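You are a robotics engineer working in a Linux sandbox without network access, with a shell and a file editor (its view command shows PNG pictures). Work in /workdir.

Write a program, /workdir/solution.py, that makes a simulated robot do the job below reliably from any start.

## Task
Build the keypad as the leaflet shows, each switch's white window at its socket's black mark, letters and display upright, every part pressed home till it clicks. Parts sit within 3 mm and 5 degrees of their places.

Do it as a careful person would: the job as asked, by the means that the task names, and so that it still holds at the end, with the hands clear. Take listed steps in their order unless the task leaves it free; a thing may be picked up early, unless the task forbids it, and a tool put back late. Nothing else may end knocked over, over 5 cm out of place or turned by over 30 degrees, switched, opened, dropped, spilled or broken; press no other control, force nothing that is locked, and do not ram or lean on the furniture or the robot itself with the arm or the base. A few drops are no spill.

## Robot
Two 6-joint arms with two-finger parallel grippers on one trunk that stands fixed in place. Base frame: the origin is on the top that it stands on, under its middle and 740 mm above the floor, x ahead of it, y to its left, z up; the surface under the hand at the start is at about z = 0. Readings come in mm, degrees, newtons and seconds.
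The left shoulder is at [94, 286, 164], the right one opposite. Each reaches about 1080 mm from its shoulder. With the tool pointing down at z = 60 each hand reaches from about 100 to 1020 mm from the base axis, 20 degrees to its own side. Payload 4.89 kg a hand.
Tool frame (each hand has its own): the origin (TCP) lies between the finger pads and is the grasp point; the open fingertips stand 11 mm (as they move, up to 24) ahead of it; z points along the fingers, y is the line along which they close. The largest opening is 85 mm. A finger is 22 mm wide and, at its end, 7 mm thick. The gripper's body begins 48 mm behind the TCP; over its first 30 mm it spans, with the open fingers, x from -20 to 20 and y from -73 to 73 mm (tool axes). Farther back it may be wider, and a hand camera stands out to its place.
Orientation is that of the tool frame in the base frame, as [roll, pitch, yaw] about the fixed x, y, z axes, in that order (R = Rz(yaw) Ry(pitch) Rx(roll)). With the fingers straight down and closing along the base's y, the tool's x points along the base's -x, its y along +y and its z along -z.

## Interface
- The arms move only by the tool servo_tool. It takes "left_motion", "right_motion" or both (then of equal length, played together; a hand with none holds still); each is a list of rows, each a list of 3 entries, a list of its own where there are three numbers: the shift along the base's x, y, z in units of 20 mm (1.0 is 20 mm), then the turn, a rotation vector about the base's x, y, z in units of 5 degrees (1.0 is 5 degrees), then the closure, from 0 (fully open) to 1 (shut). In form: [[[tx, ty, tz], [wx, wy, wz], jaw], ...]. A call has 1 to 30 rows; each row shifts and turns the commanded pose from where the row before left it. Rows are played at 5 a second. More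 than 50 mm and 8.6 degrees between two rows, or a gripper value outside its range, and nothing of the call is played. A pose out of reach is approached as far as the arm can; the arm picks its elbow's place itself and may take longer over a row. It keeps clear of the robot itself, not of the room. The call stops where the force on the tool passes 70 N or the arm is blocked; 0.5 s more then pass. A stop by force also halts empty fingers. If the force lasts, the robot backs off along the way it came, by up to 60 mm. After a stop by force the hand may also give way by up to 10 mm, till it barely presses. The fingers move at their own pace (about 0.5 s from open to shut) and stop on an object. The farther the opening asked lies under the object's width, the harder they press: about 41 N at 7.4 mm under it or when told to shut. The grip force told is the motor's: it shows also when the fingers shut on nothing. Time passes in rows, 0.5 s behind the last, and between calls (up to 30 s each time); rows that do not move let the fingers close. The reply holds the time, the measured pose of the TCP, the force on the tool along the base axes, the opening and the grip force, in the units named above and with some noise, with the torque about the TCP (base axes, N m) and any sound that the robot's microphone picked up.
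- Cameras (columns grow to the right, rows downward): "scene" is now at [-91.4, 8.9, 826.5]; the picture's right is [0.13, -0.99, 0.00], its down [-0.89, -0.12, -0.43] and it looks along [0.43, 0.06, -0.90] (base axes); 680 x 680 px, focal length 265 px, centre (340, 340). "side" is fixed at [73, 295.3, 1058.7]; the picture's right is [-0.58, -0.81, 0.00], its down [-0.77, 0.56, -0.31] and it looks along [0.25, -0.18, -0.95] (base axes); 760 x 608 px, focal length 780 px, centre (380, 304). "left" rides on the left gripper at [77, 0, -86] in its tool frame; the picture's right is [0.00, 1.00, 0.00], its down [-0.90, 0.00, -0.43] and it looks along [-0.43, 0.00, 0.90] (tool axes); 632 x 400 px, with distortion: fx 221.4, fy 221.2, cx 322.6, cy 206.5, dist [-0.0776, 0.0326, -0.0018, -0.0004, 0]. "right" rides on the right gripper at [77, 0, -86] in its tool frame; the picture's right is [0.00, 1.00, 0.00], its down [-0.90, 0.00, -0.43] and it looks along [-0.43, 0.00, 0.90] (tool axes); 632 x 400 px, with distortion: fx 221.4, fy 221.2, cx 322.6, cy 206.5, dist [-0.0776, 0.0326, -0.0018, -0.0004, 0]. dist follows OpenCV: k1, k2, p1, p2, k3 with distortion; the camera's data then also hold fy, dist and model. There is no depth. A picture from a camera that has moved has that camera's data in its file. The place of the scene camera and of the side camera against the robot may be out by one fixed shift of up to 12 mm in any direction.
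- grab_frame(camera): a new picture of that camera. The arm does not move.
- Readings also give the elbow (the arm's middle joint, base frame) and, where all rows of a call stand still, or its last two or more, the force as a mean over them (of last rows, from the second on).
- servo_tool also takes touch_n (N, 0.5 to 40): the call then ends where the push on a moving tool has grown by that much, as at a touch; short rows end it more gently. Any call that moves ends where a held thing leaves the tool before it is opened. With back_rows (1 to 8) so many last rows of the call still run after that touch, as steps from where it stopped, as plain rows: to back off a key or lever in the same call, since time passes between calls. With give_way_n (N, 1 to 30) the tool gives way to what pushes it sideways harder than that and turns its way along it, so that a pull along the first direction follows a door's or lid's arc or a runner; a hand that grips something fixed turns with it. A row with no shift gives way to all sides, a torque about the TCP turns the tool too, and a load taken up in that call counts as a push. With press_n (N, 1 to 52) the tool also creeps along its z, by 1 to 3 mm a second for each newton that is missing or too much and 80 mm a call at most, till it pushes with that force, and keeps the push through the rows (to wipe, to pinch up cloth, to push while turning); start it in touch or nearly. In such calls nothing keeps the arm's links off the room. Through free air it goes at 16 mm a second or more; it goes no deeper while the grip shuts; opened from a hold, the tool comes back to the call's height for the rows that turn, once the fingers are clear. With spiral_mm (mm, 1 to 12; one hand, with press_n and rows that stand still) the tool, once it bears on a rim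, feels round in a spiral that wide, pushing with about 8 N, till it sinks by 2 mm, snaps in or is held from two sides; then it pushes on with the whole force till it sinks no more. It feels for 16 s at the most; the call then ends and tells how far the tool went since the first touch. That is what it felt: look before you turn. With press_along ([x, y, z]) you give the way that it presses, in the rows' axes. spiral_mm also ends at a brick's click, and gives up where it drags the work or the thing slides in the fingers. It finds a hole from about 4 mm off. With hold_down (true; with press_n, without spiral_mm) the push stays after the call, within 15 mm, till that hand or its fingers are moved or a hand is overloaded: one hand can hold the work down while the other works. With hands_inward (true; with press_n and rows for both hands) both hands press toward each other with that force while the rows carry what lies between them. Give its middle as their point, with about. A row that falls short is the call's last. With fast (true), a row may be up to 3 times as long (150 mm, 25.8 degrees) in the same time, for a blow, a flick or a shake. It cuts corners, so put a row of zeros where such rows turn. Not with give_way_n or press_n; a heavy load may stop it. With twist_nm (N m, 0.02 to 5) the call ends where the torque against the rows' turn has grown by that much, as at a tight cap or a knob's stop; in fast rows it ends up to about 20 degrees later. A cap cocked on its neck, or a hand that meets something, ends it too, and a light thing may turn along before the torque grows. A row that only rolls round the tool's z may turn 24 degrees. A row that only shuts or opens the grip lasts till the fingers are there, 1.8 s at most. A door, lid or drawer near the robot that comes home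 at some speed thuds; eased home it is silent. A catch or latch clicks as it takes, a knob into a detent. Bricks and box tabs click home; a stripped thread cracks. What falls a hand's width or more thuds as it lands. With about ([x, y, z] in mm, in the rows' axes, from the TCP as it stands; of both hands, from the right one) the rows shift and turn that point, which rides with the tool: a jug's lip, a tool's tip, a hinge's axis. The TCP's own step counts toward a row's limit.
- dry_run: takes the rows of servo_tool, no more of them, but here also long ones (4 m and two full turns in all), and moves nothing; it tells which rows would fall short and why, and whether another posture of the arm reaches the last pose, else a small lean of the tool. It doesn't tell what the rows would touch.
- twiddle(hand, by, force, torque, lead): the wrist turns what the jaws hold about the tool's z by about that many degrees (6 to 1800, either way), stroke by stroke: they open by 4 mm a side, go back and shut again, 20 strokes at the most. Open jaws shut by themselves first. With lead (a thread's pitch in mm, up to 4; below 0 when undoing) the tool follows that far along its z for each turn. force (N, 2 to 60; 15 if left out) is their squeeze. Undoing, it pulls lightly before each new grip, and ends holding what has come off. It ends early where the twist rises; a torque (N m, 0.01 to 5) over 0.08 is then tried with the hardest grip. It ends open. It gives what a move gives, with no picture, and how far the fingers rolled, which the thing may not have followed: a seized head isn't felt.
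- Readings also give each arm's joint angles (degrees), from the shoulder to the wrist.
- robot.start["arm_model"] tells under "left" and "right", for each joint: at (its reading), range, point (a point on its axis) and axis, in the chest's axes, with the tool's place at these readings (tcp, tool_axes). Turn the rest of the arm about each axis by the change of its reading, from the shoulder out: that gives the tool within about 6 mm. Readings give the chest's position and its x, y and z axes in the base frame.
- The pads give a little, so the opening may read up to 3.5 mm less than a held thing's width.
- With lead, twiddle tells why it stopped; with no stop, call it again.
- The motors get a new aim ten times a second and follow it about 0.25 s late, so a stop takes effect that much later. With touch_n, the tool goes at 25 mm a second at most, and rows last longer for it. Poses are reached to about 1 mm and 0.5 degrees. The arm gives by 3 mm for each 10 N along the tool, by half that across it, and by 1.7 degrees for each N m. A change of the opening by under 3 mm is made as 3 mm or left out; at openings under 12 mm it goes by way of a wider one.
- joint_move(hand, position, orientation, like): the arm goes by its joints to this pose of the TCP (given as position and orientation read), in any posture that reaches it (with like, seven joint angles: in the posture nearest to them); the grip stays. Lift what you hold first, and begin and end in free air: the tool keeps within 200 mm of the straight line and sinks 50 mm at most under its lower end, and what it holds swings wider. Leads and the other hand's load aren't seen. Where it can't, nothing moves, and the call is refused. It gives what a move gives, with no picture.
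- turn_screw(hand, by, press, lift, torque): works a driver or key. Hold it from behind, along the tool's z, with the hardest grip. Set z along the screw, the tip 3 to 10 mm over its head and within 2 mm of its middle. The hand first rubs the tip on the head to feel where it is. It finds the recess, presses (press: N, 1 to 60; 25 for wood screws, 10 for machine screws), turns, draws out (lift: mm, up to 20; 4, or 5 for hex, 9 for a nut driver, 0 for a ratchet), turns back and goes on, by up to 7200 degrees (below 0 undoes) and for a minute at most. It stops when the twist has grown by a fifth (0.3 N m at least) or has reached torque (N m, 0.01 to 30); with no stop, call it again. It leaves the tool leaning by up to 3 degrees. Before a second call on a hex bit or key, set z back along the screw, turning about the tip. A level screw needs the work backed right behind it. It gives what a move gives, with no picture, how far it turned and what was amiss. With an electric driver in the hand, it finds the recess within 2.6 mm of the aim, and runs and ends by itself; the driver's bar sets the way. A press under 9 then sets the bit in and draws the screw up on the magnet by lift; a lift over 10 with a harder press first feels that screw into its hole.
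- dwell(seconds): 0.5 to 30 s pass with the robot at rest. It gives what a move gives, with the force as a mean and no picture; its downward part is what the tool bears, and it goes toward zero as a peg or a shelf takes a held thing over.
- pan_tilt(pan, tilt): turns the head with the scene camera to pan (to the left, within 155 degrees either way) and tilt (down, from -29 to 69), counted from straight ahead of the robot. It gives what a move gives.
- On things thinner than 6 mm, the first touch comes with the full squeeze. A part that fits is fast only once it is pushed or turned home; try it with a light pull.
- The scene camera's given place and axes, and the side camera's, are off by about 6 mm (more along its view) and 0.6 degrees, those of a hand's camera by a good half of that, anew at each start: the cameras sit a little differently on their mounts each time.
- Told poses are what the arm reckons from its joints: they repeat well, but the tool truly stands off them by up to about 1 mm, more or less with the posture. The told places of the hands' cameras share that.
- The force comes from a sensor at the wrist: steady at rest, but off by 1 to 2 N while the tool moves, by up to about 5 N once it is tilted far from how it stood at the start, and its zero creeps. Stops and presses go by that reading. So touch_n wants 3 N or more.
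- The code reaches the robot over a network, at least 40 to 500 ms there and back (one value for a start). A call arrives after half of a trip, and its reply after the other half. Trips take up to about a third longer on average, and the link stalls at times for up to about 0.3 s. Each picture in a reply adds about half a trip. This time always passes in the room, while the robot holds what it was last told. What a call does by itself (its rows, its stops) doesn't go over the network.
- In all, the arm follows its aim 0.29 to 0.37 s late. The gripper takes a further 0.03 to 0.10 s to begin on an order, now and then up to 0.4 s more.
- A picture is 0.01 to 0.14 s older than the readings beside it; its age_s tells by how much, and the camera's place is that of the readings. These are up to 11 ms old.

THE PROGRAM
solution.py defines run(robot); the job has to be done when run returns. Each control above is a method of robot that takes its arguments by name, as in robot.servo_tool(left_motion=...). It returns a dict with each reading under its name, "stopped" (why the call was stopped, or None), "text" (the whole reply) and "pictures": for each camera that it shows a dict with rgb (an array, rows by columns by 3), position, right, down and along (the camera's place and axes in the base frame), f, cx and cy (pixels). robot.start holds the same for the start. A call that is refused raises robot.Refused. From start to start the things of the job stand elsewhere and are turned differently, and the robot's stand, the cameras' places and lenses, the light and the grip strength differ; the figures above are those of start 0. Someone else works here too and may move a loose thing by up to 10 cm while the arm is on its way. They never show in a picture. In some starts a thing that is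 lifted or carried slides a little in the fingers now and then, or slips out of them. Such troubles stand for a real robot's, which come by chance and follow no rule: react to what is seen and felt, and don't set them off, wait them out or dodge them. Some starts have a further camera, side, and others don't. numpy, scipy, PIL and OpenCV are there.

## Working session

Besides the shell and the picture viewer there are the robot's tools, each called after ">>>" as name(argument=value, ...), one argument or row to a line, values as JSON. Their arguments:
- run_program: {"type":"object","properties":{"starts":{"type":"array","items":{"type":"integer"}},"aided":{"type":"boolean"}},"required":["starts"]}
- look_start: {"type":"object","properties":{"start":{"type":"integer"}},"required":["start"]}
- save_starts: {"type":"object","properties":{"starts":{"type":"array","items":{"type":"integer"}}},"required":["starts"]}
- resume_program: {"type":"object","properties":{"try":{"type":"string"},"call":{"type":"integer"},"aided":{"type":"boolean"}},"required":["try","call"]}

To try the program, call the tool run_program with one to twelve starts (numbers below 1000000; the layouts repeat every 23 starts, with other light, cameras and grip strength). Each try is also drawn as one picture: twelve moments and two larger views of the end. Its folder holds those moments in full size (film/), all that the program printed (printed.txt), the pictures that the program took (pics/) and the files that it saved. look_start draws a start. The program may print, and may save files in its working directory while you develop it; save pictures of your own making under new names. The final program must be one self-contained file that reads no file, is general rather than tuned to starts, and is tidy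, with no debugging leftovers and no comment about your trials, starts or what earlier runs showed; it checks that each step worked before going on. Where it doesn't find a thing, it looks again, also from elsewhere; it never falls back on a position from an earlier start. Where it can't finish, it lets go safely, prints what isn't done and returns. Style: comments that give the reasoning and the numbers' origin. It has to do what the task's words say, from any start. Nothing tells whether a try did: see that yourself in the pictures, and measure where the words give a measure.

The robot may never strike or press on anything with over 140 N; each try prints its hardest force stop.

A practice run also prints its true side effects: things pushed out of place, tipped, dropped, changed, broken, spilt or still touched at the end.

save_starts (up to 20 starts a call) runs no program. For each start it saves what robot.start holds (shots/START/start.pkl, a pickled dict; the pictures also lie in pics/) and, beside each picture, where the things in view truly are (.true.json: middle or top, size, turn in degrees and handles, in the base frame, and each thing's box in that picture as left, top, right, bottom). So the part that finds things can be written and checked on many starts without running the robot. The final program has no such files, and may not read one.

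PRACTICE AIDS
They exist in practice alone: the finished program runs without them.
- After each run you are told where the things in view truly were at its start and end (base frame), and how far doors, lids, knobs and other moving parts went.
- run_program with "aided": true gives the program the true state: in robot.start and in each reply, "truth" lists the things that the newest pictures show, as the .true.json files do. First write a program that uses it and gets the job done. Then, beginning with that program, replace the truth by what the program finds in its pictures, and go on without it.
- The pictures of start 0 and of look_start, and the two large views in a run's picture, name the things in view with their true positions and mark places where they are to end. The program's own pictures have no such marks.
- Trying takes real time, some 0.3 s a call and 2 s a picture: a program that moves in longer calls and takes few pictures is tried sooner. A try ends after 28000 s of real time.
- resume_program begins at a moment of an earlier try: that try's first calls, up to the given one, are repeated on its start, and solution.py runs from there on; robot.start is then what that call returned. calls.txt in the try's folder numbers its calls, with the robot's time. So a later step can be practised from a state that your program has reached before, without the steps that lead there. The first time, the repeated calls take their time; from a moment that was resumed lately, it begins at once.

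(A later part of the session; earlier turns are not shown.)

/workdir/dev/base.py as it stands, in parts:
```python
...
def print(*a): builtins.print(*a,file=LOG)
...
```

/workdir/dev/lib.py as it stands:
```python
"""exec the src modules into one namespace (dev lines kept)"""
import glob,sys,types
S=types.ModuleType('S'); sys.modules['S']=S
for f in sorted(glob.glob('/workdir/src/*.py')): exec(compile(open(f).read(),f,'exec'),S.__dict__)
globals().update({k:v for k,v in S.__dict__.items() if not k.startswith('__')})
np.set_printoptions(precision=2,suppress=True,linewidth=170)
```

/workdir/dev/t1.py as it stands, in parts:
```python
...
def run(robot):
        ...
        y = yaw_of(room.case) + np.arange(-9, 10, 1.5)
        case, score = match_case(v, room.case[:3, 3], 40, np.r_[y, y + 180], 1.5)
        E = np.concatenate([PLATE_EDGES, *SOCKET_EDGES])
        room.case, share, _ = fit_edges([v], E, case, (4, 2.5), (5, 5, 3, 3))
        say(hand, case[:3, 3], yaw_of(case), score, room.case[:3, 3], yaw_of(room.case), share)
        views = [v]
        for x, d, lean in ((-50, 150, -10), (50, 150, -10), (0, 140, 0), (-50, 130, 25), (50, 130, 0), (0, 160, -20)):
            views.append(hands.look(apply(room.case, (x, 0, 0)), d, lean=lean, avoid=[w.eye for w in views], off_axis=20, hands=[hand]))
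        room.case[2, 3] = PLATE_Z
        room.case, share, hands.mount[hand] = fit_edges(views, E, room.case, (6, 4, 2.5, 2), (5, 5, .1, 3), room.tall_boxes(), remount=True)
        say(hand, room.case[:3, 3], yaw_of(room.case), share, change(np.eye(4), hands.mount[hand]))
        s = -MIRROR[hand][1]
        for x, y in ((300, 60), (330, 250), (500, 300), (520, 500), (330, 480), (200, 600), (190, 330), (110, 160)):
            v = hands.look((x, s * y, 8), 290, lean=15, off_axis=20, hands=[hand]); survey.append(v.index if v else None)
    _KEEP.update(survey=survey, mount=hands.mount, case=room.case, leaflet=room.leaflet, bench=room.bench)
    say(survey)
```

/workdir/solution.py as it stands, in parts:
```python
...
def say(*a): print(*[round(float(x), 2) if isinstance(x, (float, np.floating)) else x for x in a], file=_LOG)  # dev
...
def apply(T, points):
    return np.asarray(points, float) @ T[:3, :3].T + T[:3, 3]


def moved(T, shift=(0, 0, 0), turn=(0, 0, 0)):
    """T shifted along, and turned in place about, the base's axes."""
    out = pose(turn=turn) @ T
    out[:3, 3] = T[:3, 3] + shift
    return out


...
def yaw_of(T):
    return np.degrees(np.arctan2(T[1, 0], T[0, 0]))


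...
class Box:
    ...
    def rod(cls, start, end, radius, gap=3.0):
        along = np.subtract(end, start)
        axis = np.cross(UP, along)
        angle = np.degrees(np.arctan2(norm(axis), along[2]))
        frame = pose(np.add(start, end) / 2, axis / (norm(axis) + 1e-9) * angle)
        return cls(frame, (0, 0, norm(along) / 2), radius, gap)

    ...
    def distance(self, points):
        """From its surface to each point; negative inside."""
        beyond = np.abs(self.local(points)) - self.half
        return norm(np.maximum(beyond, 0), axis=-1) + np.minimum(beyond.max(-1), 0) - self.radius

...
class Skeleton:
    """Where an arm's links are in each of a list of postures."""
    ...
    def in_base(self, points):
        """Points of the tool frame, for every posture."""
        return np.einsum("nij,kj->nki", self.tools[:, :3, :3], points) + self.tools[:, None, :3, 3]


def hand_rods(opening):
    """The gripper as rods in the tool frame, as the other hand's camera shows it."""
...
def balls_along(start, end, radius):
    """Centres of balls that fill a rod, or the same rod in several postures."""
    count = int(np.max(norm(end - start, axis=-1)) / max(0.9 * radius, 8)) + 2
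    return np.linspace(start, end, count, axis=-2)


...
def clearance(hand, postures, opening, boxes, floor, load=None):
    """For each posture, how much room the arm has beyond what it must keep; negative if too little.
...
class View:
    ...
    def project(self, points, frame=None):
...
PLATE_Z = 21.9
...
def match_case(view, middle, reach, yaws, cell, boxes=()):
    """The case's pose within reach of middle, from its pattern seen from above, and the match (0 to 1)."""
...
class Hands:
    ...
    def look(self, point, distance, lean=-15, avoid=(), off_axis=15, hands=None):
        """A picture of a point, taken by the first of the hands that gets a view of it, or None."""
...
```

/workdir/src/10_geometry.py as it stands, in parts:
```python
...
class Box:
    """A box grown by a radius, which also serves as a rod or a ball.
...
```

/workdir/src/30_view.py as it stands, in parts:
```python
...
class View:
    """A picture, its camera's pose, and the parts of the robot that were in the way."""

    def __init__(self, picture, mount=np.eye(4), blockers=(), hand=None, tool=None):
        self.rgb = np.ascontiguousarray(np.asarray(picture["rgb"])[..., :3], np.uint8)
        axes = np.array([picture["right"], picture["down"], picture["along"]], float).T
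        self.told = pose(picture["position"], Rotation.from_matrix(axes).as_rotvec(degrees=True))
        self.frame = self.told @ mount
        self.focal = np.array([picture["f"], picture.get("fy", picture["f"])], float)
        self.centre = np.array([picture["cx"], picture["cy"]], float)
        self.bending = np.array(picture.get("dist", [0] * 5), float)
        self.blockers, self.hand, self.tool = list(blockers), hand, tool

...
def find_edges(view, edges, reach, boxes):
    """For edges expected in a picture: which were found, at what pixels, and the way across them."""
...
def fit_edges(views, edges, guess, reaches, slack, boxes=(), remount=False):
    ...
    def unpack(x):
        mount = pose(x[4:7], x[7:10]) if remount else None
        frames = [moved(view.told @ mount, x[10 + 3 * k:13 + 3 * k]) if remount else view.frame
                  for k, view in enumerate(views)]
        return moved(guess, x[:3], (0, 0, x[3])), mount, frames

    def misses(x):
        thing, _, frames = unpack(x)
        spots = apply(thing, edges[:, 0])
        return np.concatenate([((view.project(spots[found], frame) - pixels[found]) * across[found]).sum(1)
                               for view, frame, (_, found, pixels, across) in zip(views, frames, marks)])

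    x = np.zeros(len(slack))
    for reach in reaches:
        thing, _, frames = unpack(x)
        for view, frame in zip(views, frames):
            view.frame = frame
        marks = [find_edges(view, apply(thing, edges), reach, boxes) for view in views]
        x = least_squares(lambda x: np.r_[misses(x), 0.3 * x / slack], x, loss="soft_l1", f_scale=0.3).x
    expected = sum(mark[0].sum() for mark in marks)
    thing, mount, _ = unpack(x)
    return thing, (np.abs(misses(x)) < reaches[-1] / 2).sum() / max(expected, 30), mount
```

>>> run_program(
  starts=[1],
  aided=true,
)

```text
start 1: the program ran to its end; ended at 153 s after 114 calls; force stops 0; side effects: none; picture: runs/015_start1/film.png
truly, at the start (base frame, mm): keypad case middle [345.0, 14.0, 18.0], turned 93.0 degrees; key switch middle [348.0, 219.0, 9.0], turned 39.0 degrees; key switch middle [178.0, 390.0, 9.0], turned 155.0 degrees; key switch middle [433.0, 413.0, 9.0], turned -160.0 degrees; key switch middle [268.0, 207.0, 9.0], turned -49.0 degrees; key switch middle [199.0, 300.0, 9.0], turned 103.0 degrees; key switch middle [415.0, 219.0, 9.0], turned 149.0 degrees; key switch middle [196.0, 227.0, 9.0], turned 102.0 degrees; key switch middle [366.0, 410.0, 8.0], turned -66.0 degrees; score display middle [440.0, -9.0, 6.0], turned 70.0 degrees; tall keycap middle [309.0, -285.0, 6.0], turned -165.0 degrees; tall keycap middle [287.0, -229.0, 6.0], turned -147.0 degrees; tall keycap middle [359.0, -264.0, 6.0], turned 67.0 degrees; tall keycap middle [258.0, -6.0, 6.0], turned 111.0 degrees; tall keycap middle [466.0, -103.0, 6.0], turned 91.0 degrees; tall keycap middle [400.0, -370.0, 6.0], turned 6.0 degrees
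truly, at the end (base frame, mm): keypad case middle [345.0, 14.0, 18.0], turned 93.0 degrees; key switch middle [348.0, 219.0, 9.0], turned 39.0 degrees; key switch middle [178.0, 390.0, 9.0], turned 155.0 degrees; key switch middle [433.0, 413.0, 9.0], turned -160.0 degrees; key switch middle [268.0, 207.0, 9.0], turned -49.0 degrees; key switch middle [199.0, 300.0, 9.0], turned 103.0 degrees; key switch middle [415.0, 219.0, 9.0], turned 149.0 degrees; key switch middle [196.0, 227.0, 9.0], turned 102.0 degrees; key switch middle [366.0, 410.0, 8.0], turned -66.0 degrees; score display middle [440.0, -9.0, 6.0], turned 70.0 degrees; tall keycap middle [309.0, -285.0, 6.0], turned -165.0 degrees; tall keycap middle [287.0, -229.0, 6.0], turned -147.0 degrees; tall keycap middle [359.0, -264.0, 6.0], turned 67.0 degrees; tall keycap middle [258.0, -6.0, 6.0], turned 111.0 degrees; tall keycap middle [466.0, -103.0, 6.0], turned 91.0 degrees; tall keycap middle [400.0, -370.0, 6.0], turned 6.0 degrees
```

```bash
cd /workdir && grep -v "^  pic" runs/015_start1/log.txt | cut -c1-250; grep "pic" runs/015_start1/log.txt | tail -2
cat >> dev/lib.py <<'E'
import pickle
S.say=say=lambda *a: None
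def _box(d):
    b=Box.__new__(Box); b.__dict__.update(d); return b
class Run:
    def __init__(s,name):
        s.dir=sorted(glob.glob(f'/workdir/runs/{name}*'))[-1]; s.d=pickle.load(open(s.dir+'/views.pkl','rb')); s.n=len(s.d['views'])
    def __getitem__(s,i):
        d=dict(s.d['views'][i]); v=View.__new__(View); v.__dict__.update(d); v.rgb=cv2.imdecode(d['rgb'],1); v.blockers=[_box(b) for b in d['blockers']]; v.index=i
        if v.hand and 'mount' in s.d: v.frame=v.told@s.d['mount'][v.hand]
        return v
def sheet(ims,cols,name='a',gamma=.75):
    h=max(i.shape[0] for i in ims); w=max(i.shape[1] for i in ims)
    ims=[np.pad(i,((0,h-i.shape[0]),(0,w-i.shape[1]),(0,0))) for i in ims]
    while len(ims)%cols: ims.append(ims[0]*0)
    im=np.vstack([np.hstack(ims[k:k+cols]) for k in range(0,len(ims),cols)])
    cv2.imwrite(f'/workdir/tmp/{name}.png',(255*(np.clip(im,0,255)/255.)**gamma).astype(np.uint8)[...,::-1])
def label(im,t,at=(3,12),c=(255,255,255)):
    im=np.ascontiguousarray(im); cv2.putText(im,str(t),at,0,.42,(0,0,0),3); cv2.putText(im,str(t),at,0,.42,c); return im
E
cd dev && python3 -c "
from lib import *
r=Run('015'); sheet([label(cv2.resize(r[i].rgb,(474,300),interpolation=cv2.INTER_AREA),i) for i in [1,2,4,6]+r.d['survey'] if i],4)"
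```

```text
bench [ -55. -755.  810.  855.] leaflet [533.74 167.87   0.  ] -11.81 case [357.17  12.03  21.9 ] 95.0 0.88
left [344.63  12.26  21.9 ] 93.5 0.86 [345.15  12.46  21.11] 92.6 1.0
left [344.65  14.43  21.9 ] 92.73 1.0 (array([ 0.63,  0.44, -0.25]), array([-0.28,  0.12, -0.12]))
right [348.74  12.62  21.9 ] 92.73 0.83 [348.8   12.34  19.41] 92.78 1.0
right [348.97  14.06  21.88] 92.93 0.68 (array([-0.18, -1.48, -0.92]), array([-0.19,  0.23, -0.04]))
[8, 9, 10, 11, 12, 13, 14, 15, 23, 24, 25, 26, 27, 28, 29, 30]
real 103.84 cpu 13.18
  pic 29 right t 150.5 real 102
  pic 30 right t 152.9 real 104
```

View /workdir/tmp/a.png

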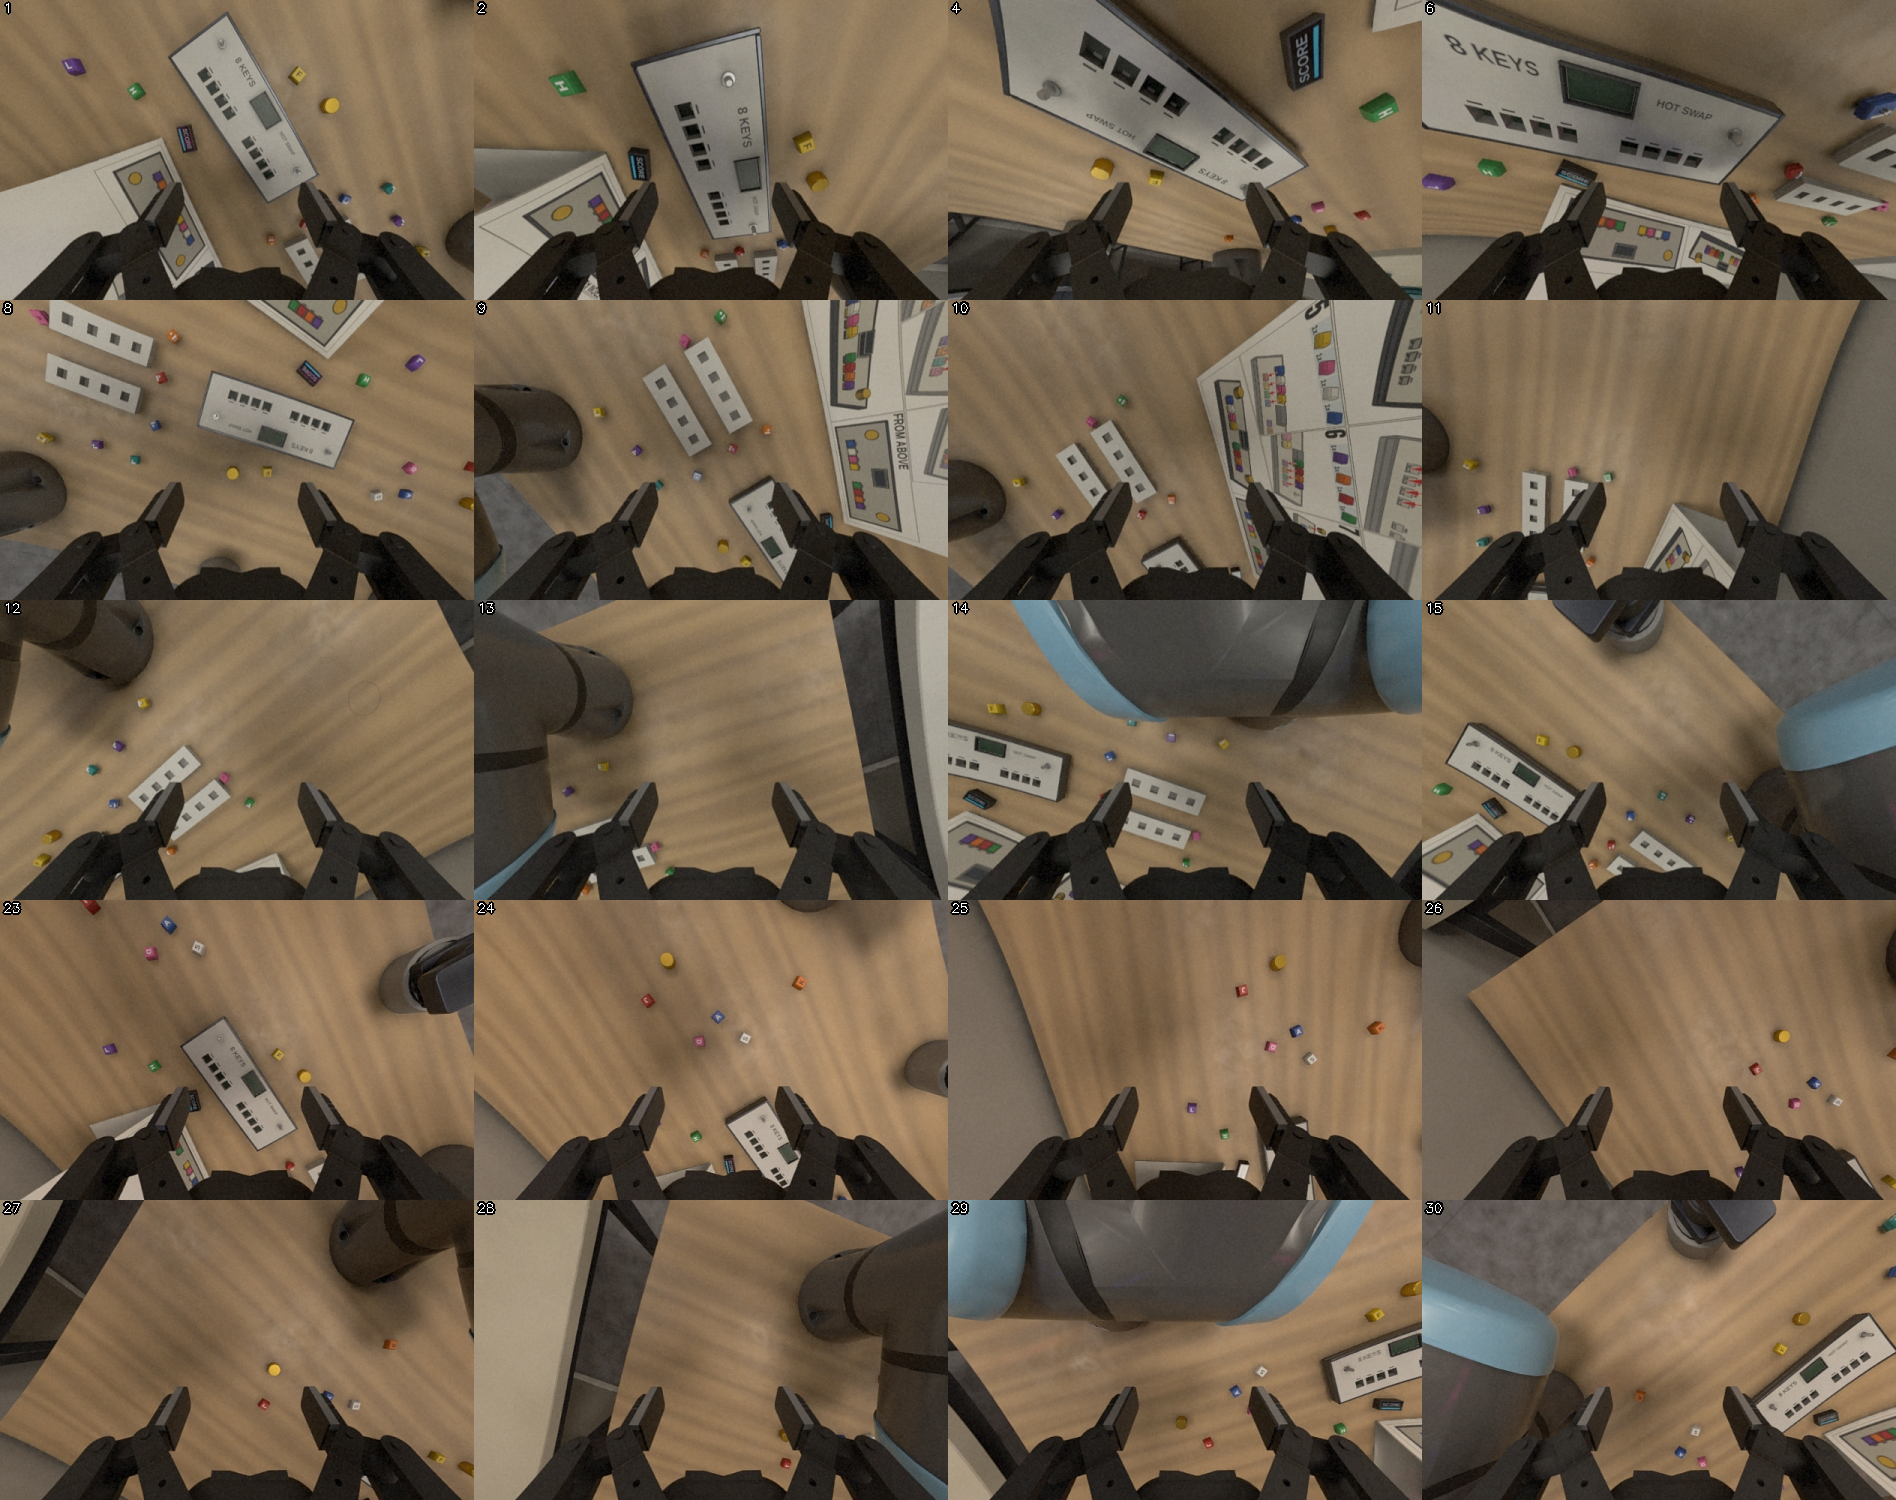

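```bash
cd /workdir && python3 - <<'E'
import re
s=open('src/30_view.py').read()
old=s[s.index("    x = np.zeros(len(slack))\n"):]
new='''    x, thing, mount = np.zeros(len(slack)), guess, None
    for reach in reaches:
        marks = [find_edges(view, apply(thing, edges), reach, boxes) for view in views]
        x = least_squares(lambda x: np.r_[misses(x), 0.3 * x / slack], x, loss="soft_l1", f_scale=0.3).x
        thing, mount, frames = unpack(x)
        for view, frame in zip(views, frames):
            view.frame = frame
    expected = sum(mark[0].sum() for mark in marks)
    return thing, (np.abs(misses(x)) < reaches[-1] / 2).sum() / max(expected, 30), mount
'''
open('src/30_view.py','w').write(s.replace(old,new))
s=open('dev/t1.py').read()
s=s.replace("        room.case[2, 3] = PLATE_Z\n","""        room.case[2, 3] = PLATE_Z
        for w in views:
            seen, score = match_case(w, room.case[:3, 3], 12, [yaw_of(room.case)], 1)
            w.frame = moved(w.frame, room.case[:3, 3] - seen[:3, 3]); say('   ', room.case[:3, 3] - seen[:3, 3], score)
""").replace("(6, 4, 2.5, 2), (5, 5, .1, 3)","(4, 2.5, 2), (5, 5, .1, 3)")
s=s.replace("    say(survey)\n","""    say(survey)
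    things = []
    for d in _VIEWS:
        for t in d['truth'] or []:
            if t['size'][0] < 60 and not any(norm(np.subtract(t['centre'], u['centre'])) < 5 for u in things): things.append(t)
    things.sort(key=lambda t: t['centre'][1]); close = []; _KEEP['close'] = close
    room.trays = []; room.doubt = 20
    for t in things:
        views = []
        for k in range(2):
            v = hands.look(t['centre'], 115, avoid=[w.eye for w in views])
            if v: views.append(v)
        close.append((t, [v.index for v in views])); say(t['name'], t['centre'], [(v.hand, round(norm(v.eye - t['centre']))) for v in views])
""")
open('dev/t1.py','w').write(s)
E
cat src/*.py dev/t1.py dev/wrap.py > solution.py
```

```text
(no output)
```

>>> run_program(
  starts=[1,2,9,13,27,33],
  aided=true,
)

```text
start 1: the program ran to its end; ended at 316 s after 240 calls; force stops 0; side effects: none; picture: runs/016_start1/film.png
truly, at the start (base frame, mm): keypad case middle [345.0, 14.0, 18.0], turned 93.0 degrees; key switch middle [348.0, 219.0, 9.0], turned 39.0 degrees; key switch middle [178.0, 390.0, 9.0], turned 155.0 degrees; key switch middle [433.0, 413.0, 9.0], turned -160.0 degrees; key switch middle [268.0, 207.0, 9.0], turned -49.0 degrees; key switch middle [199.0, 300.0, 9.0], turned 103.0 degrees; key switch middle [415.0, 219.0, 9.0], turned 149.0 degrees; key switch middle [196.0, 227.0, 9.0], turned 102.0 degrees; key switch middle [366.0, 410.0, 8.0], turned -66.0 degrees; score display middle [440.0, -9.0, 6.0], turned 70.0 degrees; tall keycap middle [309.0, -285.0, 6.0], turned -165.0 degrees; tall keycap middle [287.0, -229.0, 6.0], turned -147.0 degrees; tall keycap middle [359.0, -264.0, 6.0], turned 67.0 degrees; tall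 keycap middle [258.0, -6.0, 6.0], turned 111.0 degrees; tall keycap middle [466.0, -103.0, 6.0], turned 91.0 degrees; tall keycap middle [400.0, -370.0, 6.0], turned 6.0 degrees
truly, at the end (base frame, mm): keypad case middle [345.0, 14.0, 18.0], turned 93.0 degrees; key switch middle [348.0, 219.0, 9.0], turned 39.0 degrees; key switch middle [178.0, 390.0, 9.0], turned 155.0 degrees; key switch middle [433.0, 413.0, 9.0], turned -160.0 degrees; key switch middle [268.0, 207.0, 9.0], turned -49.0 degrees; key switch middle [199.0, 300.0, 9.0], turned 103.0 degrees; key switch middle [502.0, 231.0, 8.0], turned 150.0 degrees; key switch middle [196.0, 227.0, 9.0], turned 102.0 degrees; key switch middle [366.0, 410.0, 8.0], turned -66.0 degrees; score display middle [440.0, -9.0, 6.0], turned 70.0 degrees; tall keycap middle [309.0, -285.0, 6.0], turned -165.0 degrees; tall keycap middle [287.0, -229.0, 6.0], turned -147.0 degrees; tall keycap middle [359.0, -264.0, 6.0], turned 67.0 degrees; tall keycap middle [258.0, -6.0, 6.0], turned 111.0 degrees; tall keycap middle [466.0, -103.0, 6.0], turned 91.0 degrees; tall keycap middle [400.0, -370.0, 6.0], turned 6.0 degrees

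start 2: the program ran to its end; ended at 388 s after 245 calls; force stops 0; side effects: none; picture: runs/016_start2/film.png
truly, at the start (base frame, mm): keypad case middle [338.0, 50.0, 18.0], turned -90.0 degrees; key switch middle [461.0, 183.0, 9.0], turned -66.0 degrees; key switch middle [306.0, 346.0, 15.0], turned -97.0 degrees; key switch middle [390.0, 420.0, 8.0], turned 139.0 degrees; key switch middle [206.0, 82.0, 9.0], turned 131.0 degrees; key switch middle [163.0, 355.0, 9.0], turned -137.0 degrees; key switch middle [472.0, 229.0, 9.0], turned -126.0 degrees; key switch middle [166.0, 255.0, 9.0], turned 179.0 degrees; key switch middle [377.0, 203.0, 9.0], turned -135.0 degrees; score display middle [455.0, -256.0, 6.0], turned 133.0 degrees; tall keycap middle [471.0, -55.0, 6.0], turned 16.0 degrees; tall keycap middle [437.0, -177.0, 6.0], turned -47.0 degrees; tall keycap middle [474.0, 4.0, 6.0], turned 4.0 degrees; tall keycap middle [399.0, -299.0, 6.0], turned 147.0 degrees; tall keycap middle [345.0, -385.0, 6.0], turned 146.0 degrees; tall keycap middle [237.0, -50.0, 6.0], turned -152.0 degrees
truly, at the end (base frame, mm): keypad case middle [338.0, 50.0, 18.0], turned -90.0 degrees; key switch middle [461.0, 183.0, 9.0], turned -66.0 degrees; key switch middle [306.0, 346.0, 15.0], turned -97.0 degrees; key switch middle [390.0, 420.0, 8.0], turned 139.0 degrees; key switch middle [245.0, 118.0, 8.0], turned 154.0 degrees; key switch middle [163.0, 355.0, 9.0], turned -137.0 degrees; key switch middle [472.0, 229.0, 9.0], turned -126.0 degrees; key switch middle [166.0, 255.0, 9.0], turned 179.0 degrees; key switch middle [377.0, 203.0, 9.0], turned -135.0 degrees; score display middle [455.0, -256.0, 6.0], turned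 133.0 degrees; tall keycap middle [471.0, -55.0, 6.0], turned 16.0 degrees; tall keycap middle [437.0, -177.0, 6.0], turned -47.0 degrees; tall keycap middle [474.0, 4.0, 6.0], turned 4.0 degrees; tall keycap middle [399.0, -299.0, 6.0], turned 147.0 degrees; tall keycap middle [209.0, -409.0, 6.0], turned -68.0 degrees; tall keycap middle [345.0, -385.0, 6.0], turned 146.0 degrees

start 9: the program crashed; ended at 328 s after 240 calls; force stops 0; side effects: none; picture: runs/016_start9/film.png
truly, at the start (base frame, mm): keypad case middle [297.0, 94.0, 18.0], turned -58.0 degrees; key switch middle [502.0, 288.0, 9.0], turned -124.0 degrees; key switch middle [206.0, 335.0, 15.0], turned -77.0 degrees; key switch middle [440.0, 392.0, 9.0], turned 136.0 degrees; key switch middle [222.0, 267.0, 15.0], turned -77.0 degrees; key switch middle [275.0, 454.0, 9.0], turned 91.0 degrees; key switch middle [388.0, 252.0, 9.0], turned 132.0 degrees; key switch middle [154.0, 336.0, 8.0], turned 163.0 degrees; key switch middle [435.0, 480.0, 9.0], turned -38.0 degrees; score display middle [566.0, -244.0, 6.0], turned -43.0 degrees; tall keycap middle [368.0, -311.0, 6.0], turned 66.0 degrees; tall keycap middle [448.0, 14.0, 6.0], turned -122.0 degrees; tall keycap middle [163.0, -219.0, 6.0], turned 130.0 degrees; tall keycap middle [252.0, -83.0, 6.0], turned 161.0 degrees; tall keycap middle [404.0, -121.0, 6.0], turned -130.0 degrees; tall keycap middle [216.0, -236.0, 6.0], turned -86.0 degrees
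truly, at the end (base frame, mm): keypad case middle [297.0, 94.0, 18.0], turned -58.0 degrees; key switch middle [502.0, 288.0, 9.0], turned -124.0 degrees; key switch middle [206.0, 335.0, 15.0], turned -77.0 degrees; key switch middle [222.0, 267.0, 15.0], turned -77.0 degrees; key switch middle [275.0, 454.0, 9.0], turned 91.0 degrees; key switch middle [388.0, 252.0, 9.0], turned 132.0 degrees; key switch middle [154.0, 336.0, 8.0], turned 163.0 degrees; key switch middle [435.0, 480.0, 9.0], turned -38.0 degrees; score display middle [566.0, -244.0, 6.0], turned -43.0 degrees; tall keycap middle [368.0, -311.0, 6.0], turned 66.0 degrees; tall keycap middle [448.0, 14.0, 6.0], turned -122.0 degrees; tall keycap middle [163.0, -219.0, 6.0], turned 130.0 degrees; tall keycap middle [252.0, -83.0, 6.0], turned 161.0 degrees; tall keycap middle [404.0, -121.0, 6.0], turned -130.0 degrees; tall keycap middle [216.0, -236.0, 6.0], turned -86.0 degrees; tall keycap middle [86.0, -11.0, 6.0], turned -34.0 degrees
Traceback (most recent call last):
  File "solution.py", line 774, in run
    try: _run(_Spy(robot))
         ~~~~^^^^^^^^^^^^^
  File "solution.py", line 745, in run
    v = hands.look(t['centre'], 115, avoid=[w.eye for w in views])
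  File "solution.py", line 687, in look
    self.follow(hand, legs)
    ~~~~~~~~~~~^^^^^^^^^^^^
  File "solution.py", line 626, in follow
    raise Setback(f"the {hand} arm was stopped on its way")
<run_path>.Setback: the left arm was stopped on its way

start 13: the program ran to its end; ended at 390 s after 235 calls; force stops 0; side effects: none; picture: runs/016_start13/film.png
truly, at the start (base frame, mm): keypad case middle [362.0, 49.0, 18.0], turned -96.0 degrees; key switch middle [442.0, 324.0, 15.0], turned -98.0 degrees; key switch middle [368.0, 256.0, 9.0], turned 83.0 degrees; key switch middle [440.0, 451.0, 8.0], turned -172.0 degrees; key switch middle [235.0, 355.0, 9.0], turned -167.0 degrees; key switch middle [261.0, 500.0, 9.0], turned 124.0 degrees; key switch middle [238.0, 160.0, 9.0], turned 130.0 degrees; key switch middle [179.0, 159.0, 9.0], turned 137.0 degrees; key switch middle [250.0, 260.0, 9.0], turned 31.0 degrees; score display middle [447.0, -120.0, 6.0], turned -113.0 degrees; tall keycap middle [441.0, -198.0, 6.0], turned -11.0 degrees; tall keycap middle [344.0, -146.0, 6.0], turned 15.0 degrees; tall keycap middle [189.0, 8.0, 6.0], turned -18.0 degrees; tall keycap middle [222.0, -202.0, 6.0], turned -160.0 degrees; tall keycap middle [167.0, -64.0, 6.0], turned 2.0 degrees; tall keycap middle [405.0, -382.0, 6.0], turned 44.0 degrees
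truly, at the end (base frame, mm): keypad case middle [362.0, 49.0, 18.0], turned -96.0 degrees; key switch middle [442.0, 324.0, 15.0], turned -98.0 degrees; key switch middle [368.0, 256.0, 9.0], turned 83.0 degrees; key switch middle [440.0, 451.0, 8.0], turned -172.0 degrees; key switch middle [235.0, 355.0, 9.0], turned -167.0 degrees; key switch middle [261.0, 500.0, 9.0], turned 124.0 degrees; key switch middle [238.0, 160.0, 9.0], turned 130.0 degrees; key switch middle [179.0, 159.0, 9.0], turned 137.0 degrees; key switch middle [250.0, 260.0, 9.0], turned 31.0 degrees; score display middle [447.0, -120.0, 6.0], turned -113.0 degrees; tall keycap middle [441.0, -198.0, 6.0], turned -11.0 degrees; tall keycap middle [344.0, -146.0, 6.0], turned 15.0 degrees; tall keycap middle [189.0, 8.0, 6.0], turned -18.0 degrees; tall keycap middle [222.0, -202.0, 6.0], turned -160.0 degrees; tall keycap middle [193.0, -159.0, 6.0], turned 5.0 degrees; tall keycap middle [405.0, -382.0, 6.0], turned 44.0 degrees

start 27: the program ran to its end; ended at 352 s after 234 calls; force stops 0; side effects: none; picture: runs/016_start27/film.png
truly, at the start (base frame, mm): keypad case middle [284.0, 169.0, 18.0], turned 10.0 degrees; key switch middle [377.0, 333.0, 9.0], turned -167.0 degrees; key switch middle [248.0, 388.0, 15.0], turned -90.0 degrees; key switch middle [289.0, 478.0, 9.0], turned 142.0 degrees; key switch middle [396.0, 264.0, 9.0], turned -6.0 degrees; key switch middle [201.0, 328.0, 9.0], turned 63.0 degrees; key switch middle [393.0, 369.0, 9.0], turned -142.0 degrees; key switch middle [184.0, 365.0, 9.0], turned -173.0 degrees; key switch middle [409.0, 431.0, 9.0], turned 48.0 degrees; score display middle [236.0, -216.0, 6.0], turned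 -6.0 degrees; tall keycap middle [390.0, -267.0, 6.0], turned 21.0 degrees; tall keycap middle [213.0, 12.0, 6.0], turned 175.0 degrees; tall keycap middle [79.0, 28.0, 6.0], turned 132.0 degrees; tall keycap middle [265.0, 34.0, 6.0], turned -68.0 degrees; tall keycap middle [427.0, -102.0, 6.0], turned 63.0 degrees; tall keycap middle [242.0, -58.0, 6.0], turned 79.0 degrees
truly, at the end (base frame, mm): keypad case middle [284.0, 169.0, 18.0], turned 10.0 degrees; key switch middle [407.0, 332.0, 8.0], turned 26.0 degrees; key switch middle [248.0, 388.0, 15.0], turned -90.0 degrees; key switch middle [289.0, 478.0, 9.0], turned 142.0 degrees; key switch middle [396.0, 264.0, 9.0], turned -6.0 degrees; key switch middle [201.0, 328.0, 9.0], turned 63.0 degrees; key switch middle [393.0, 369.0, 9.0], turned -142.0 degrees; key switch middle [184.0, 365.0, 9.0], turned -173.0 degrees; key switch middle [409.0, 431.0, 9.0], turned 48.0 degrees; score display middle [236.0, -216.0, 6.0], turned -6.0 degrees; tall keycap middle [390.0, -267.0, 6.0], turned 21.0 degrees; tall keycap middle [213.0, 12.0, 6.0], turned 175.0 degrees; tall keycap middle [79.0, 28.0, 6.0], turned 132.0 degrees; tall keycap middle [265.0, 34.0, 6.0], turned -68.0 degrees; tall keycap middle [427.0, -102.0, 6.0], turned 63.0 degrees; tall keycap middle [242.0, -58.0, 6.0], turned 79.0 degrees

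start 33: the program ran to its end; ended at 339 s after 242 calls; force stops 0; side effects: none; picture: runs/016_start33/film.png
truly, at the start (base frame, mm): keypad case middle [141.0, 21.0, 18.0], turned 93.0 degrees; key switch middle [311.0, 125.0, 9.0], turned -13.0 degrees; key switch middle [228.0, 280.0, 15.0], turned -107.0 degrees; key switch middle [358.0, 348.0, 8.0], turned -154.0 degrees; key switch middle [334.0, 34.0, 9.0], turned -59.0 degrees; key switch middle [239.0, 314.0, 15.0], turned -107.0 degrees; key switch middle [495.0, 212.0, 9.0], turned 115.0 degrees; key switch middle [218.0, 247.0, 15.0], turned -107.0 degrees; key switch middle [392.0, 286.0, 9.0], turned 17.0 degrees; score display middle [511.0, -366.0, 6.0], turned 114.0 degrees; tall keycap middle [387.0, -196.0, 6.0], turned -56.0 degrees; tall keycap middle [336.0, -237.0, 6.0], turned 161.0 degrees; tall keycap middle [531.0, -298.0, 6.0], turned 15.0 degrees; tall keycap middle [447.0, 33.0, 6.0], turned 39.0 degrees; tall keycap middle [370.0, -139.0, 6.0], turned -85.0 degrees; tall keycap middle [424.0, -128.0, 6.0], turned -139.0 degrees
truly, at the end (base frame, mm): keypad case middle [141.0, 21.0, 18.0], turned 93.0 degrees; key switch middle [311.0, 125.0, 9.0], turned -13.0 degrees; key switch middle [228.0, 280.0, 15.0], turned -107.0 degrees; key switch middle [358.0, 348.0, 8.0], turned -154.0 degrees; key switch middle [334.0, 34.0, 9.0], turned -59.0 degrees; key switch middle [239.0, 314.0, 15.0], turned -107.0 degrees; key switch middle [495.0, 212.0, 9.0], turned 115.0 degrees; key switch middle [218.0, 247.0, 15.0], turned -107.0 degrees; key switch middle [392.0, 286.0, 9.0], turned 17.0 degrees; score display middle [511.0, -366.0, 6.0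], turned 114.0 degrees; tall keycap middle [387.0, -196.0, 6.0], turned -56.0 degrees; tall keycap middle [336.0, -237.0, 6.0], turned 161.0 degrees; tall keycap middle [531.0, -298.0, 6.0], turned 15.0 degrees; tall keycap middle [447.0, 33.0, 6.0], turned 39.0 degrees; tall keycap middle [370.0, -139.0, 6.0], turned -85.0 degrees; tall keycap middle [424.0, -128.0, 6.0], turned -139.0 degrees
```

```bash
cd /workdir && for n in 1 2 9 13 27 33; do echo == $n; grep -v "^  pic\|^    \[\|^key\|^tall\|^vol\|^score\|^\[" runs/016_start$n/log.txt | cut -c1-330; grep "^key\|^tall\|^vol\|^score" runs/016_start$n/log.txt | grep -v "115), ('[a-z]*', 11[456])\|11[46]), ('[a-z]*', 11[456])"; done; tail -4 runs/016_start9/calls.txt | cut -c1-300
```

```text
== 1
bench [ -55. -755.  810.  855.] leaflet [533.72 167.82   0.  ] -11.83 case [357.17  12.03  21.9 ] 95.0 0.88
left [344.63  12.26  21.9 ] 93.5 0.86 [345.12  12.51  21.21] 92.59 1.0
left [344.79  14.46  21.89] 92.66 1.0 (array([ 0.79,  0.38, -0.18]), array([-0.29,  0.08, -0.07]))
right [348.88  12.65  21.9 ] 92.66 0.83 [348.76  12.24  19.64] 92.79 0.98
right [345.16  14.15  21.88] 92.91 0.99 (array([-3.03, -3.61, -2.96]), array([-0.26,  0.22, -0.04]))
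real 266.13 cpu 28.94
tall keycap [400.0, -370.0, 6.0] [('right', 117), ('right', 118)]
tall keycap [309.0, -285.0, 6.0] [('right', 117), ('right', 118)]
tall keycap [359.0, -264.0, 6.0] [('right', 117), ('right', 117)]
tall keycap [287.0, -229.0, 6.0] [('right', 118), ('right', 118)]
tall keycap [466.0, -103.0, 6.0] [('right', 118), ('right', 117)]
tall keycap [258.0, -6.0, 6.0] [('right', 117), ('right', 117)]
key switch [268.0, 207.0, 9.0] [('left', 117), ('left', 116)]
key switch [178.0, 390.0, 9.0] [('left', 150), ('left', 150)]
key switch [433.0, 413.0, 9.0] [('left', 115), ('left', 117)]
== 2
bench [ -70. -760.  800.  880.] leaflet [546.87 174.07   0.  ] -7.47 case [341.   59.   21.9] -90.0 0.86
left [335.5  52.   21.9] -90.0 0.84 [336.84  51.81  18.54] -89.94 1.0
left [338.14  49.5   21.9 ] -90.1 1.0 (array([-2.43, -0.69, -3.27]), array([-0.04, -0.11,  0.11]))
right [343.15  52.99  21.9 ] -90.1 0.88 [343.99  52.16  19.11] -89.97 1.0
right [338.23  49.37  21.89] -89.92 0.99 (array([-7.26, -1.29, -3.05]), array([0.03, 0.28, 0.02]))
real 309.31 cpu 30.89
tall keycap [209.0, -409.0, 6.0] [('right', 118), ('right', 118)]
tall keycap [345.0, -385.0, 6.0] [('right', 119), ('right', 118)]
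tall keycap [399.0, -299.0, 6.0] [('right', 117), ('right', 118)]
score display [455.0, -256.0, 6.0] [('right', 118), ('right', 116)]
tall keycap [437.0, -177.0, 6.0] [('right', 117), ('right', 118)]
tall keycap [471.0, -55.0, 6.0] [('right', 117), ('right', 118)]
tall keycap [474.0, 4.0, 6.0] [('right', 117), ('right', 152)]
key switch [206.0, 82.0, 9.0] [('right', 118), ('right', 117)]
key switch [461.0, 183.0, 9.0] [('left', 118), ('left', 119)]
key switch [377.0, 203.0, 9.0] [('left', 119), ('left', 118)]
key switch [472.0, 229.0, 9.0] [('left', 118), ('left', 118)]
key switch [166.0, 255.0, 9.0] [('left', 118), ('left', 118)]
key switch [306.0, 346.0, 15.0] [('left', 118), ('left', 118)]
key switch [163.0, 355.0, 9.0] [('left', 153), ('left', 153)]
key switch [390.0, 420.0, 8.0] [('left', 118), ('left', 118)]
== 9
bench [ -65. -700.  790.  910.] leaflet [516.32  28.88   0.  ] -1.9 case [295.11  96.48  21.9 ] -60.0 0.85
left [299.34  90.88  21.9 ] -57.0 0.85 [300.28  92.07  18.9 ] -57.64 1.0
left [296.65  94.58  21.9 ] -57.74 0.99 (array([ 3.02,  1.01, -2.8 ]), array([-0.02,  0.26,  0.17]))
right [295.87  91.13  21.9 ] -57.74 0.8 [297.    90.91  23.08] -57.97 1.0
right [296.4   94.55  21.9 ] -57.68 0.99 (array([ 0.56, -3.58,  0.41]), array([-0.08,  0.44, -0.18]))
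    dry run: 18 left hand would fall short: row 18 (row 18: the arm would meet the robot's body; short by 7.0 mm and 1.0 degrees; no clear posture reaches the last pose from here; it does with the tool turned by [-2. [ 30. 214.  78.  24. 116. 136.]
    dry run: 16 left hand would fall short: row 16 (row 16: the arm would meet the robot's body; short by 8.0 mm and 2.0 degrees; no clear posture reaches the last pose from here; it does with the tool turned by [-2. [ 30. 214.  78.  24. 116. 136.]
    dry run: 19 left hand would fall short: row 19 (row 19: the arm would meet the robot's body; short by 4.0 mm and 1.0 degrees; no clear posture reaches the last pose from here; it does with the tool turned by [-3. [ -53.  173.   45.   10.   79. -134.]
    stop: None ["left hand out of reach, approached as far as the arm can: row 16 (row 16: the arm would meet the robot's body; short by 4.0 mm and 2.0 degrees)"]
real 274.6 cpu 30.23
score display [566.0, -244.0, 6.0] [('right', 148), ('right', 148)]
tall keycap [404.0, -121.0, 6.0] [('right', 113), ('right', 114)]
tall keycap [86.0, -11.0, 6.0] [('right', 148), ('right', 148)]
tall keycap [448.0, 14.0, 6.0] [('right', 113), ('right', 114)]
key switch [388.0, 252.0, 9.0] [('left', 118), ('left', 119)]
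key switch [222.0, 267.0, 15.0] [('left', 118), ('left', 118)]
key switch [502.0, 288.0, 9.0] [('left', 117), ('left', 118)]
key switch [206.0, 335.0, 15.0] [('left', 118), ('left', 118)]
key switch [154.0, 336.0, 8.0] [('left', 152), ('left', 153)]
key switch [440.0, 392.0, 9.0] [('left', 118), ('left', 118)]
== 13
bench [ -55. -775.  825.  820.] leaflet [548.69 114.86   0.  ] 2.58 case [381.59  49.08  21.9 ] -95.0 0.83
left [360.94  48.91  21.9 ] -96.5 0.81 [360.93  50.05  14.99] -96.52 0.98
left [361.43  48.58  21.89] -96.16 0.95 (array([-2.78,  0.67, -6.51]), array([-0.03,  0.43, -0.21]))
right [358.83  47.86  21.9 ] -96.16 0.82 [359.61  47.18  16.29] -96.83 1.0
right [361.31  48.19  21.89] -96.4 0.99 (array([ 1.18, -0.46, -5.61]), array([-0.45,  0.27, -0.38]))
real 305.18 cpu 30.92
tall keycap [405.0, -382.0, 6.0] [('right', 120), ('right', 120)]
tall keycap [222.0, -202.0, 6.0] [('right', 120), ('right', 120)]
tall keycap [441.0, -198.0, 6.0] [('right', 120), ('right', 120)]
tall keycap [344.0, -146.0, 6.0] [('right', 120), ('right', 121)]
score display [447.0, -120.0, 6.0] [('right', 120), ('right', 121)]
tall keycap [167.0, -64.0, 6.0] [('right', 119), ('right', 120)]
tall keycap [189.0, 8.0, 6.0] [('right', 120), ('right', 121)]
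key switch [179.0, 159.0, 9.0] [('left', 123), ('left', 122)]
key switch [238.0, 160.0, 9.0] [('left', 122), ('left', 121)]
key switch [368.0, 256.0, 9.0] [('left', 121), ('left', 122)]
key switch [250.0, 260.0, 9.0] [('left', 122), ('left', 122)]
key switch [442.0, 324.0, 15.0] [('left', 122), ('left', 121)]
key switch [235.0, 355.0, 9.0] [('left', 121), ('left', 121)]
key switch [440.0, 451.0, 8.0] [('left', 121), ('left', 122)]
key switch [261.0, 500.0, 9.0] [('left', 121), ('left', 122)]
== 27
bench [-105. -705.  775.  940.] leaflet [478.41 208.72   0.  ] -1.61 case [301.88 185.14  21.9 ] 10.0 0.88
left [285.22 164.43  21.9 ] 10.0 0.87 [285.14 164.45  23.59] 9.65 1.0
left [283.85 168.42  21.9 ] 9.64 1.0 (array([1.43, 2.09, 2.31]), array([-0.28,  0.14,  0.03]))
right [285.72 172.29  21.9 ] 9.64 0.83 [284.91 172.77  26.18] 9.53 0.97
right [284.96 168.6   21.9 ] 9.53 1.0 (array([-2.68, -0.16,  4.58]), array([-0.44, -0.08, -0.07]))
    dry run: 10 left hand would fall short: row 10 (row 10: the arm would meet the robot's body; short by 5.0 mm and 1.0 degrees; no clear posture reaches the last pose from here; it does with the tool turned by [-2. [ 19. 204.  79.  19. 120. 124.]
    dry run: 9 left hand would fall short: row 8, 9 (row 8: the arm would meet the robot's body; short by 0.0 mm and 7.0 degrees; no clear posture reaches the last pose from here; it does with the tool turned by [-2 [ 19. 204.  79.  19. 120. 124.]
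real 282.34 cpu 29.48
tall keycap [390.0, -267.0, 6.0] [('right', 111), ('right', 110)]
score display [236.0, -216.0, 6.0] [('right', 110), ('right', 109)]
tall keycap [427.0, -102.0, 6.0] [('right', 110), ('right', 111)]
tall keycap [242.0, -58.0, 6.0] [('right', 111), ('right', 110)]
tall keycap [213.0, 12.0, 6.0] [('right', 110), ('right', 111)]
tall keycap [79.0, 28.0, 6.0] [('right', 144), ('right', 145)]
tall keycap [265.0, 34.0, 6.0] [('right', 110), ('right', 111)]
key switch [396.0, 264.0, 9.0] [('left', 114), ('left', 113)]
key switch [201.0, 328.0, 9.0] [('left', 114), ('left', 113)]
key switch [377.0, 333.0, 9.0] [('left', 113), ('left', 113)]
key switch [184.0, 365.0, 9.0] [('left', 147), ('left', 148)]
key switch [248.0, 388.0, 15.0] [('left', 113), ('left', 113)]
key switch [289.0, 478.0, 9.0] [('left', 113), ('left', 114)]
== 33
bench [-115. -790.  735.  810.] leaflet [487.76 -37.96  -0.  ] 2.9 case [138.85  29.07  21.9 ] 95.0 0.92
left [138.74  18.06  21.9 ] 92.0 0.87 [138.67  18.44  22.13] 92.37 0.98
left [141.05  20.13  21.91] 92.71 0.99 (array([-0.3 ,  3.16,  1.07]), array([ 0.17, -0.  , -0.35]))
right [141.86  24.17  21.9 ] 92.71 0.85 [141.94  23.32  25.45] 92.83 0.98
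right [141.44  19.97  21.9 ] 92.8 1.0 (array([-0.96,  0.34,  3.71]), array([-0.12, -0.43, -0.04]))
real 280.67 cpu 31.13
score display [511.0, -366.0, 6.0] [('right', 111), ('right', 112)]
tall keycap [531.0, -298.0, 6.0] [('right', 146), ('right', 145)]
tall keycap [336.0, -237.0, 6.0] [('right', 111), ('right', 111)]
tall keycap [387.0, -196.0, 6.0] [('right', 110), ('right', 111)]
tall keycap [370.0, -139.0, 6.0] [('right', 111), ('right', 111)]
tall keycap [424.0, -128.0, 6.0] [('right', 112), ('right', 112)]
tall keycap [447.0, 33.0, 6.0] [('right', 146), ('right', 146)]
key switch [334.0, 34.0, 9.0] [('right', 111), ('right', 112)]
key switch [311.0, 125.0, 9.0] [('left', 113), ('left', 115)]
key switch [495.0, 212.0, 9.0] [('left', 149), ('left', 149)]
key switch [239.0, 314.0, 15.0] [('left', 115), ('left', 113)]
237 319.3 s dry_run
238 319.6 s dry_run
239 323.6 s servo_tool
240 327.5 s servo_tool
```

```bash
cd /workdir/dev
python3 -c "
from lib import *
for c in ([30,214,78,24,116,136],[-53,173,45,10,79,-134],[19,204,79,19,120,124]):
    b=Skeleton('left',c)
    print(clearance('left',[c],85,[],-100),clearance('left',[c],30,[],-100))
    for (s,e,r),n in zip(b.trunk,('foot','base','sh','up')):
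        B=Box.rod(s[0],e[0],r); print('  ',n,[int((B.distance(b.in_base(balls_along(a,z,q))[0])-q).min()) for a,z,q in hand_rods(85)])
"
python3 -c "
from lib import *
ims=[]
for n in ('016_start1','016_start2','016_start9','016_start13','016_start27','016_start33'):
    r=Run(n+'/' if 0 else n) if n!='016_start1' and n!='016_start2' else None
    if r is None:
        r=Run.__new__(Run); r.dir='/workdir/runs/'+n; r.d=pickle.load(open(r.dir+'/views.pkl','rb'))
    print(n,len(r.d['close']))
    for t,I in r.d['close']:
        if t['tilt']>5 or 'disp' in t['name'] or 'knob' in t['name'] or t['centre'][2]>12 or n[-2:]=='27':
          for i in I:
            v=r[i]; u=v.project(np.array(t['centre'],float)).astype(int); h=36
            ims.append(label(cv2.resize(cv2.getRectSubPix(v.rgb,(2*h,2*h),tuple(map(float,u))),(150,150),interpolation=cv2.INTER_CUBIC),'%s %d t%d'%(n[9:],i,t['tilt'])))
sheet(ims,12)
"
```

```text
[4.39] [10.29]
   foot [128, 93, 158, 115, 110, 95, 85, 87, 90, 59, 44, 31, 35, 39]
   base [86, 69, 136, 59, 103, 93, 88, 92, 96, 45, 38, 31, 37, 43]
   sh [68, 55, 110, 55, 110, 109, 110, 116, 121, 27, 46, 47, 53, 59]
   up [80, 75, 117, 91, 148, 162, 159, 161, 163, 42, 74, 73, 76, 79]
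[3.62] [3.62]
   foot [143, 125, 155, 165, 80, 96, 105, 103, 101, 192, 191, 194, 193, 192]
   base [114, 118, 140, 146, 81, 104, 112, 111, 109, 192, 200, 202, 201, 200]
   sh [49, 53, 98, 44, 32, 72, 68, 74, 79, 114, 136, 131, 135, 139]
   up [54, 58, 103, 55, 36, 77, 73, 78, 83, 123, 145, 141, 144, 147]
[3.87] [12.76]
   foot [126, 91, 153, 119, 122, 110, 102, 103, 105, 49, 39, 29, 31, 34]
   base [82, 66, 130, 65, 116, 109, 106, 108, 111, 32, 31, 28, 32, 37]
   sh [67, 58, 105, 64, 123, 123, 124, 128, 133, 26, 48, 50, 55, 60]
   up [82, 83, 112, 107, 158, 177, 174, 174, 175, 48, 90, 88, 89, 90]
016_start1 15
016_start2 15
016_start9 14
016_start13 15
016_start27 15
016_start33 15
```

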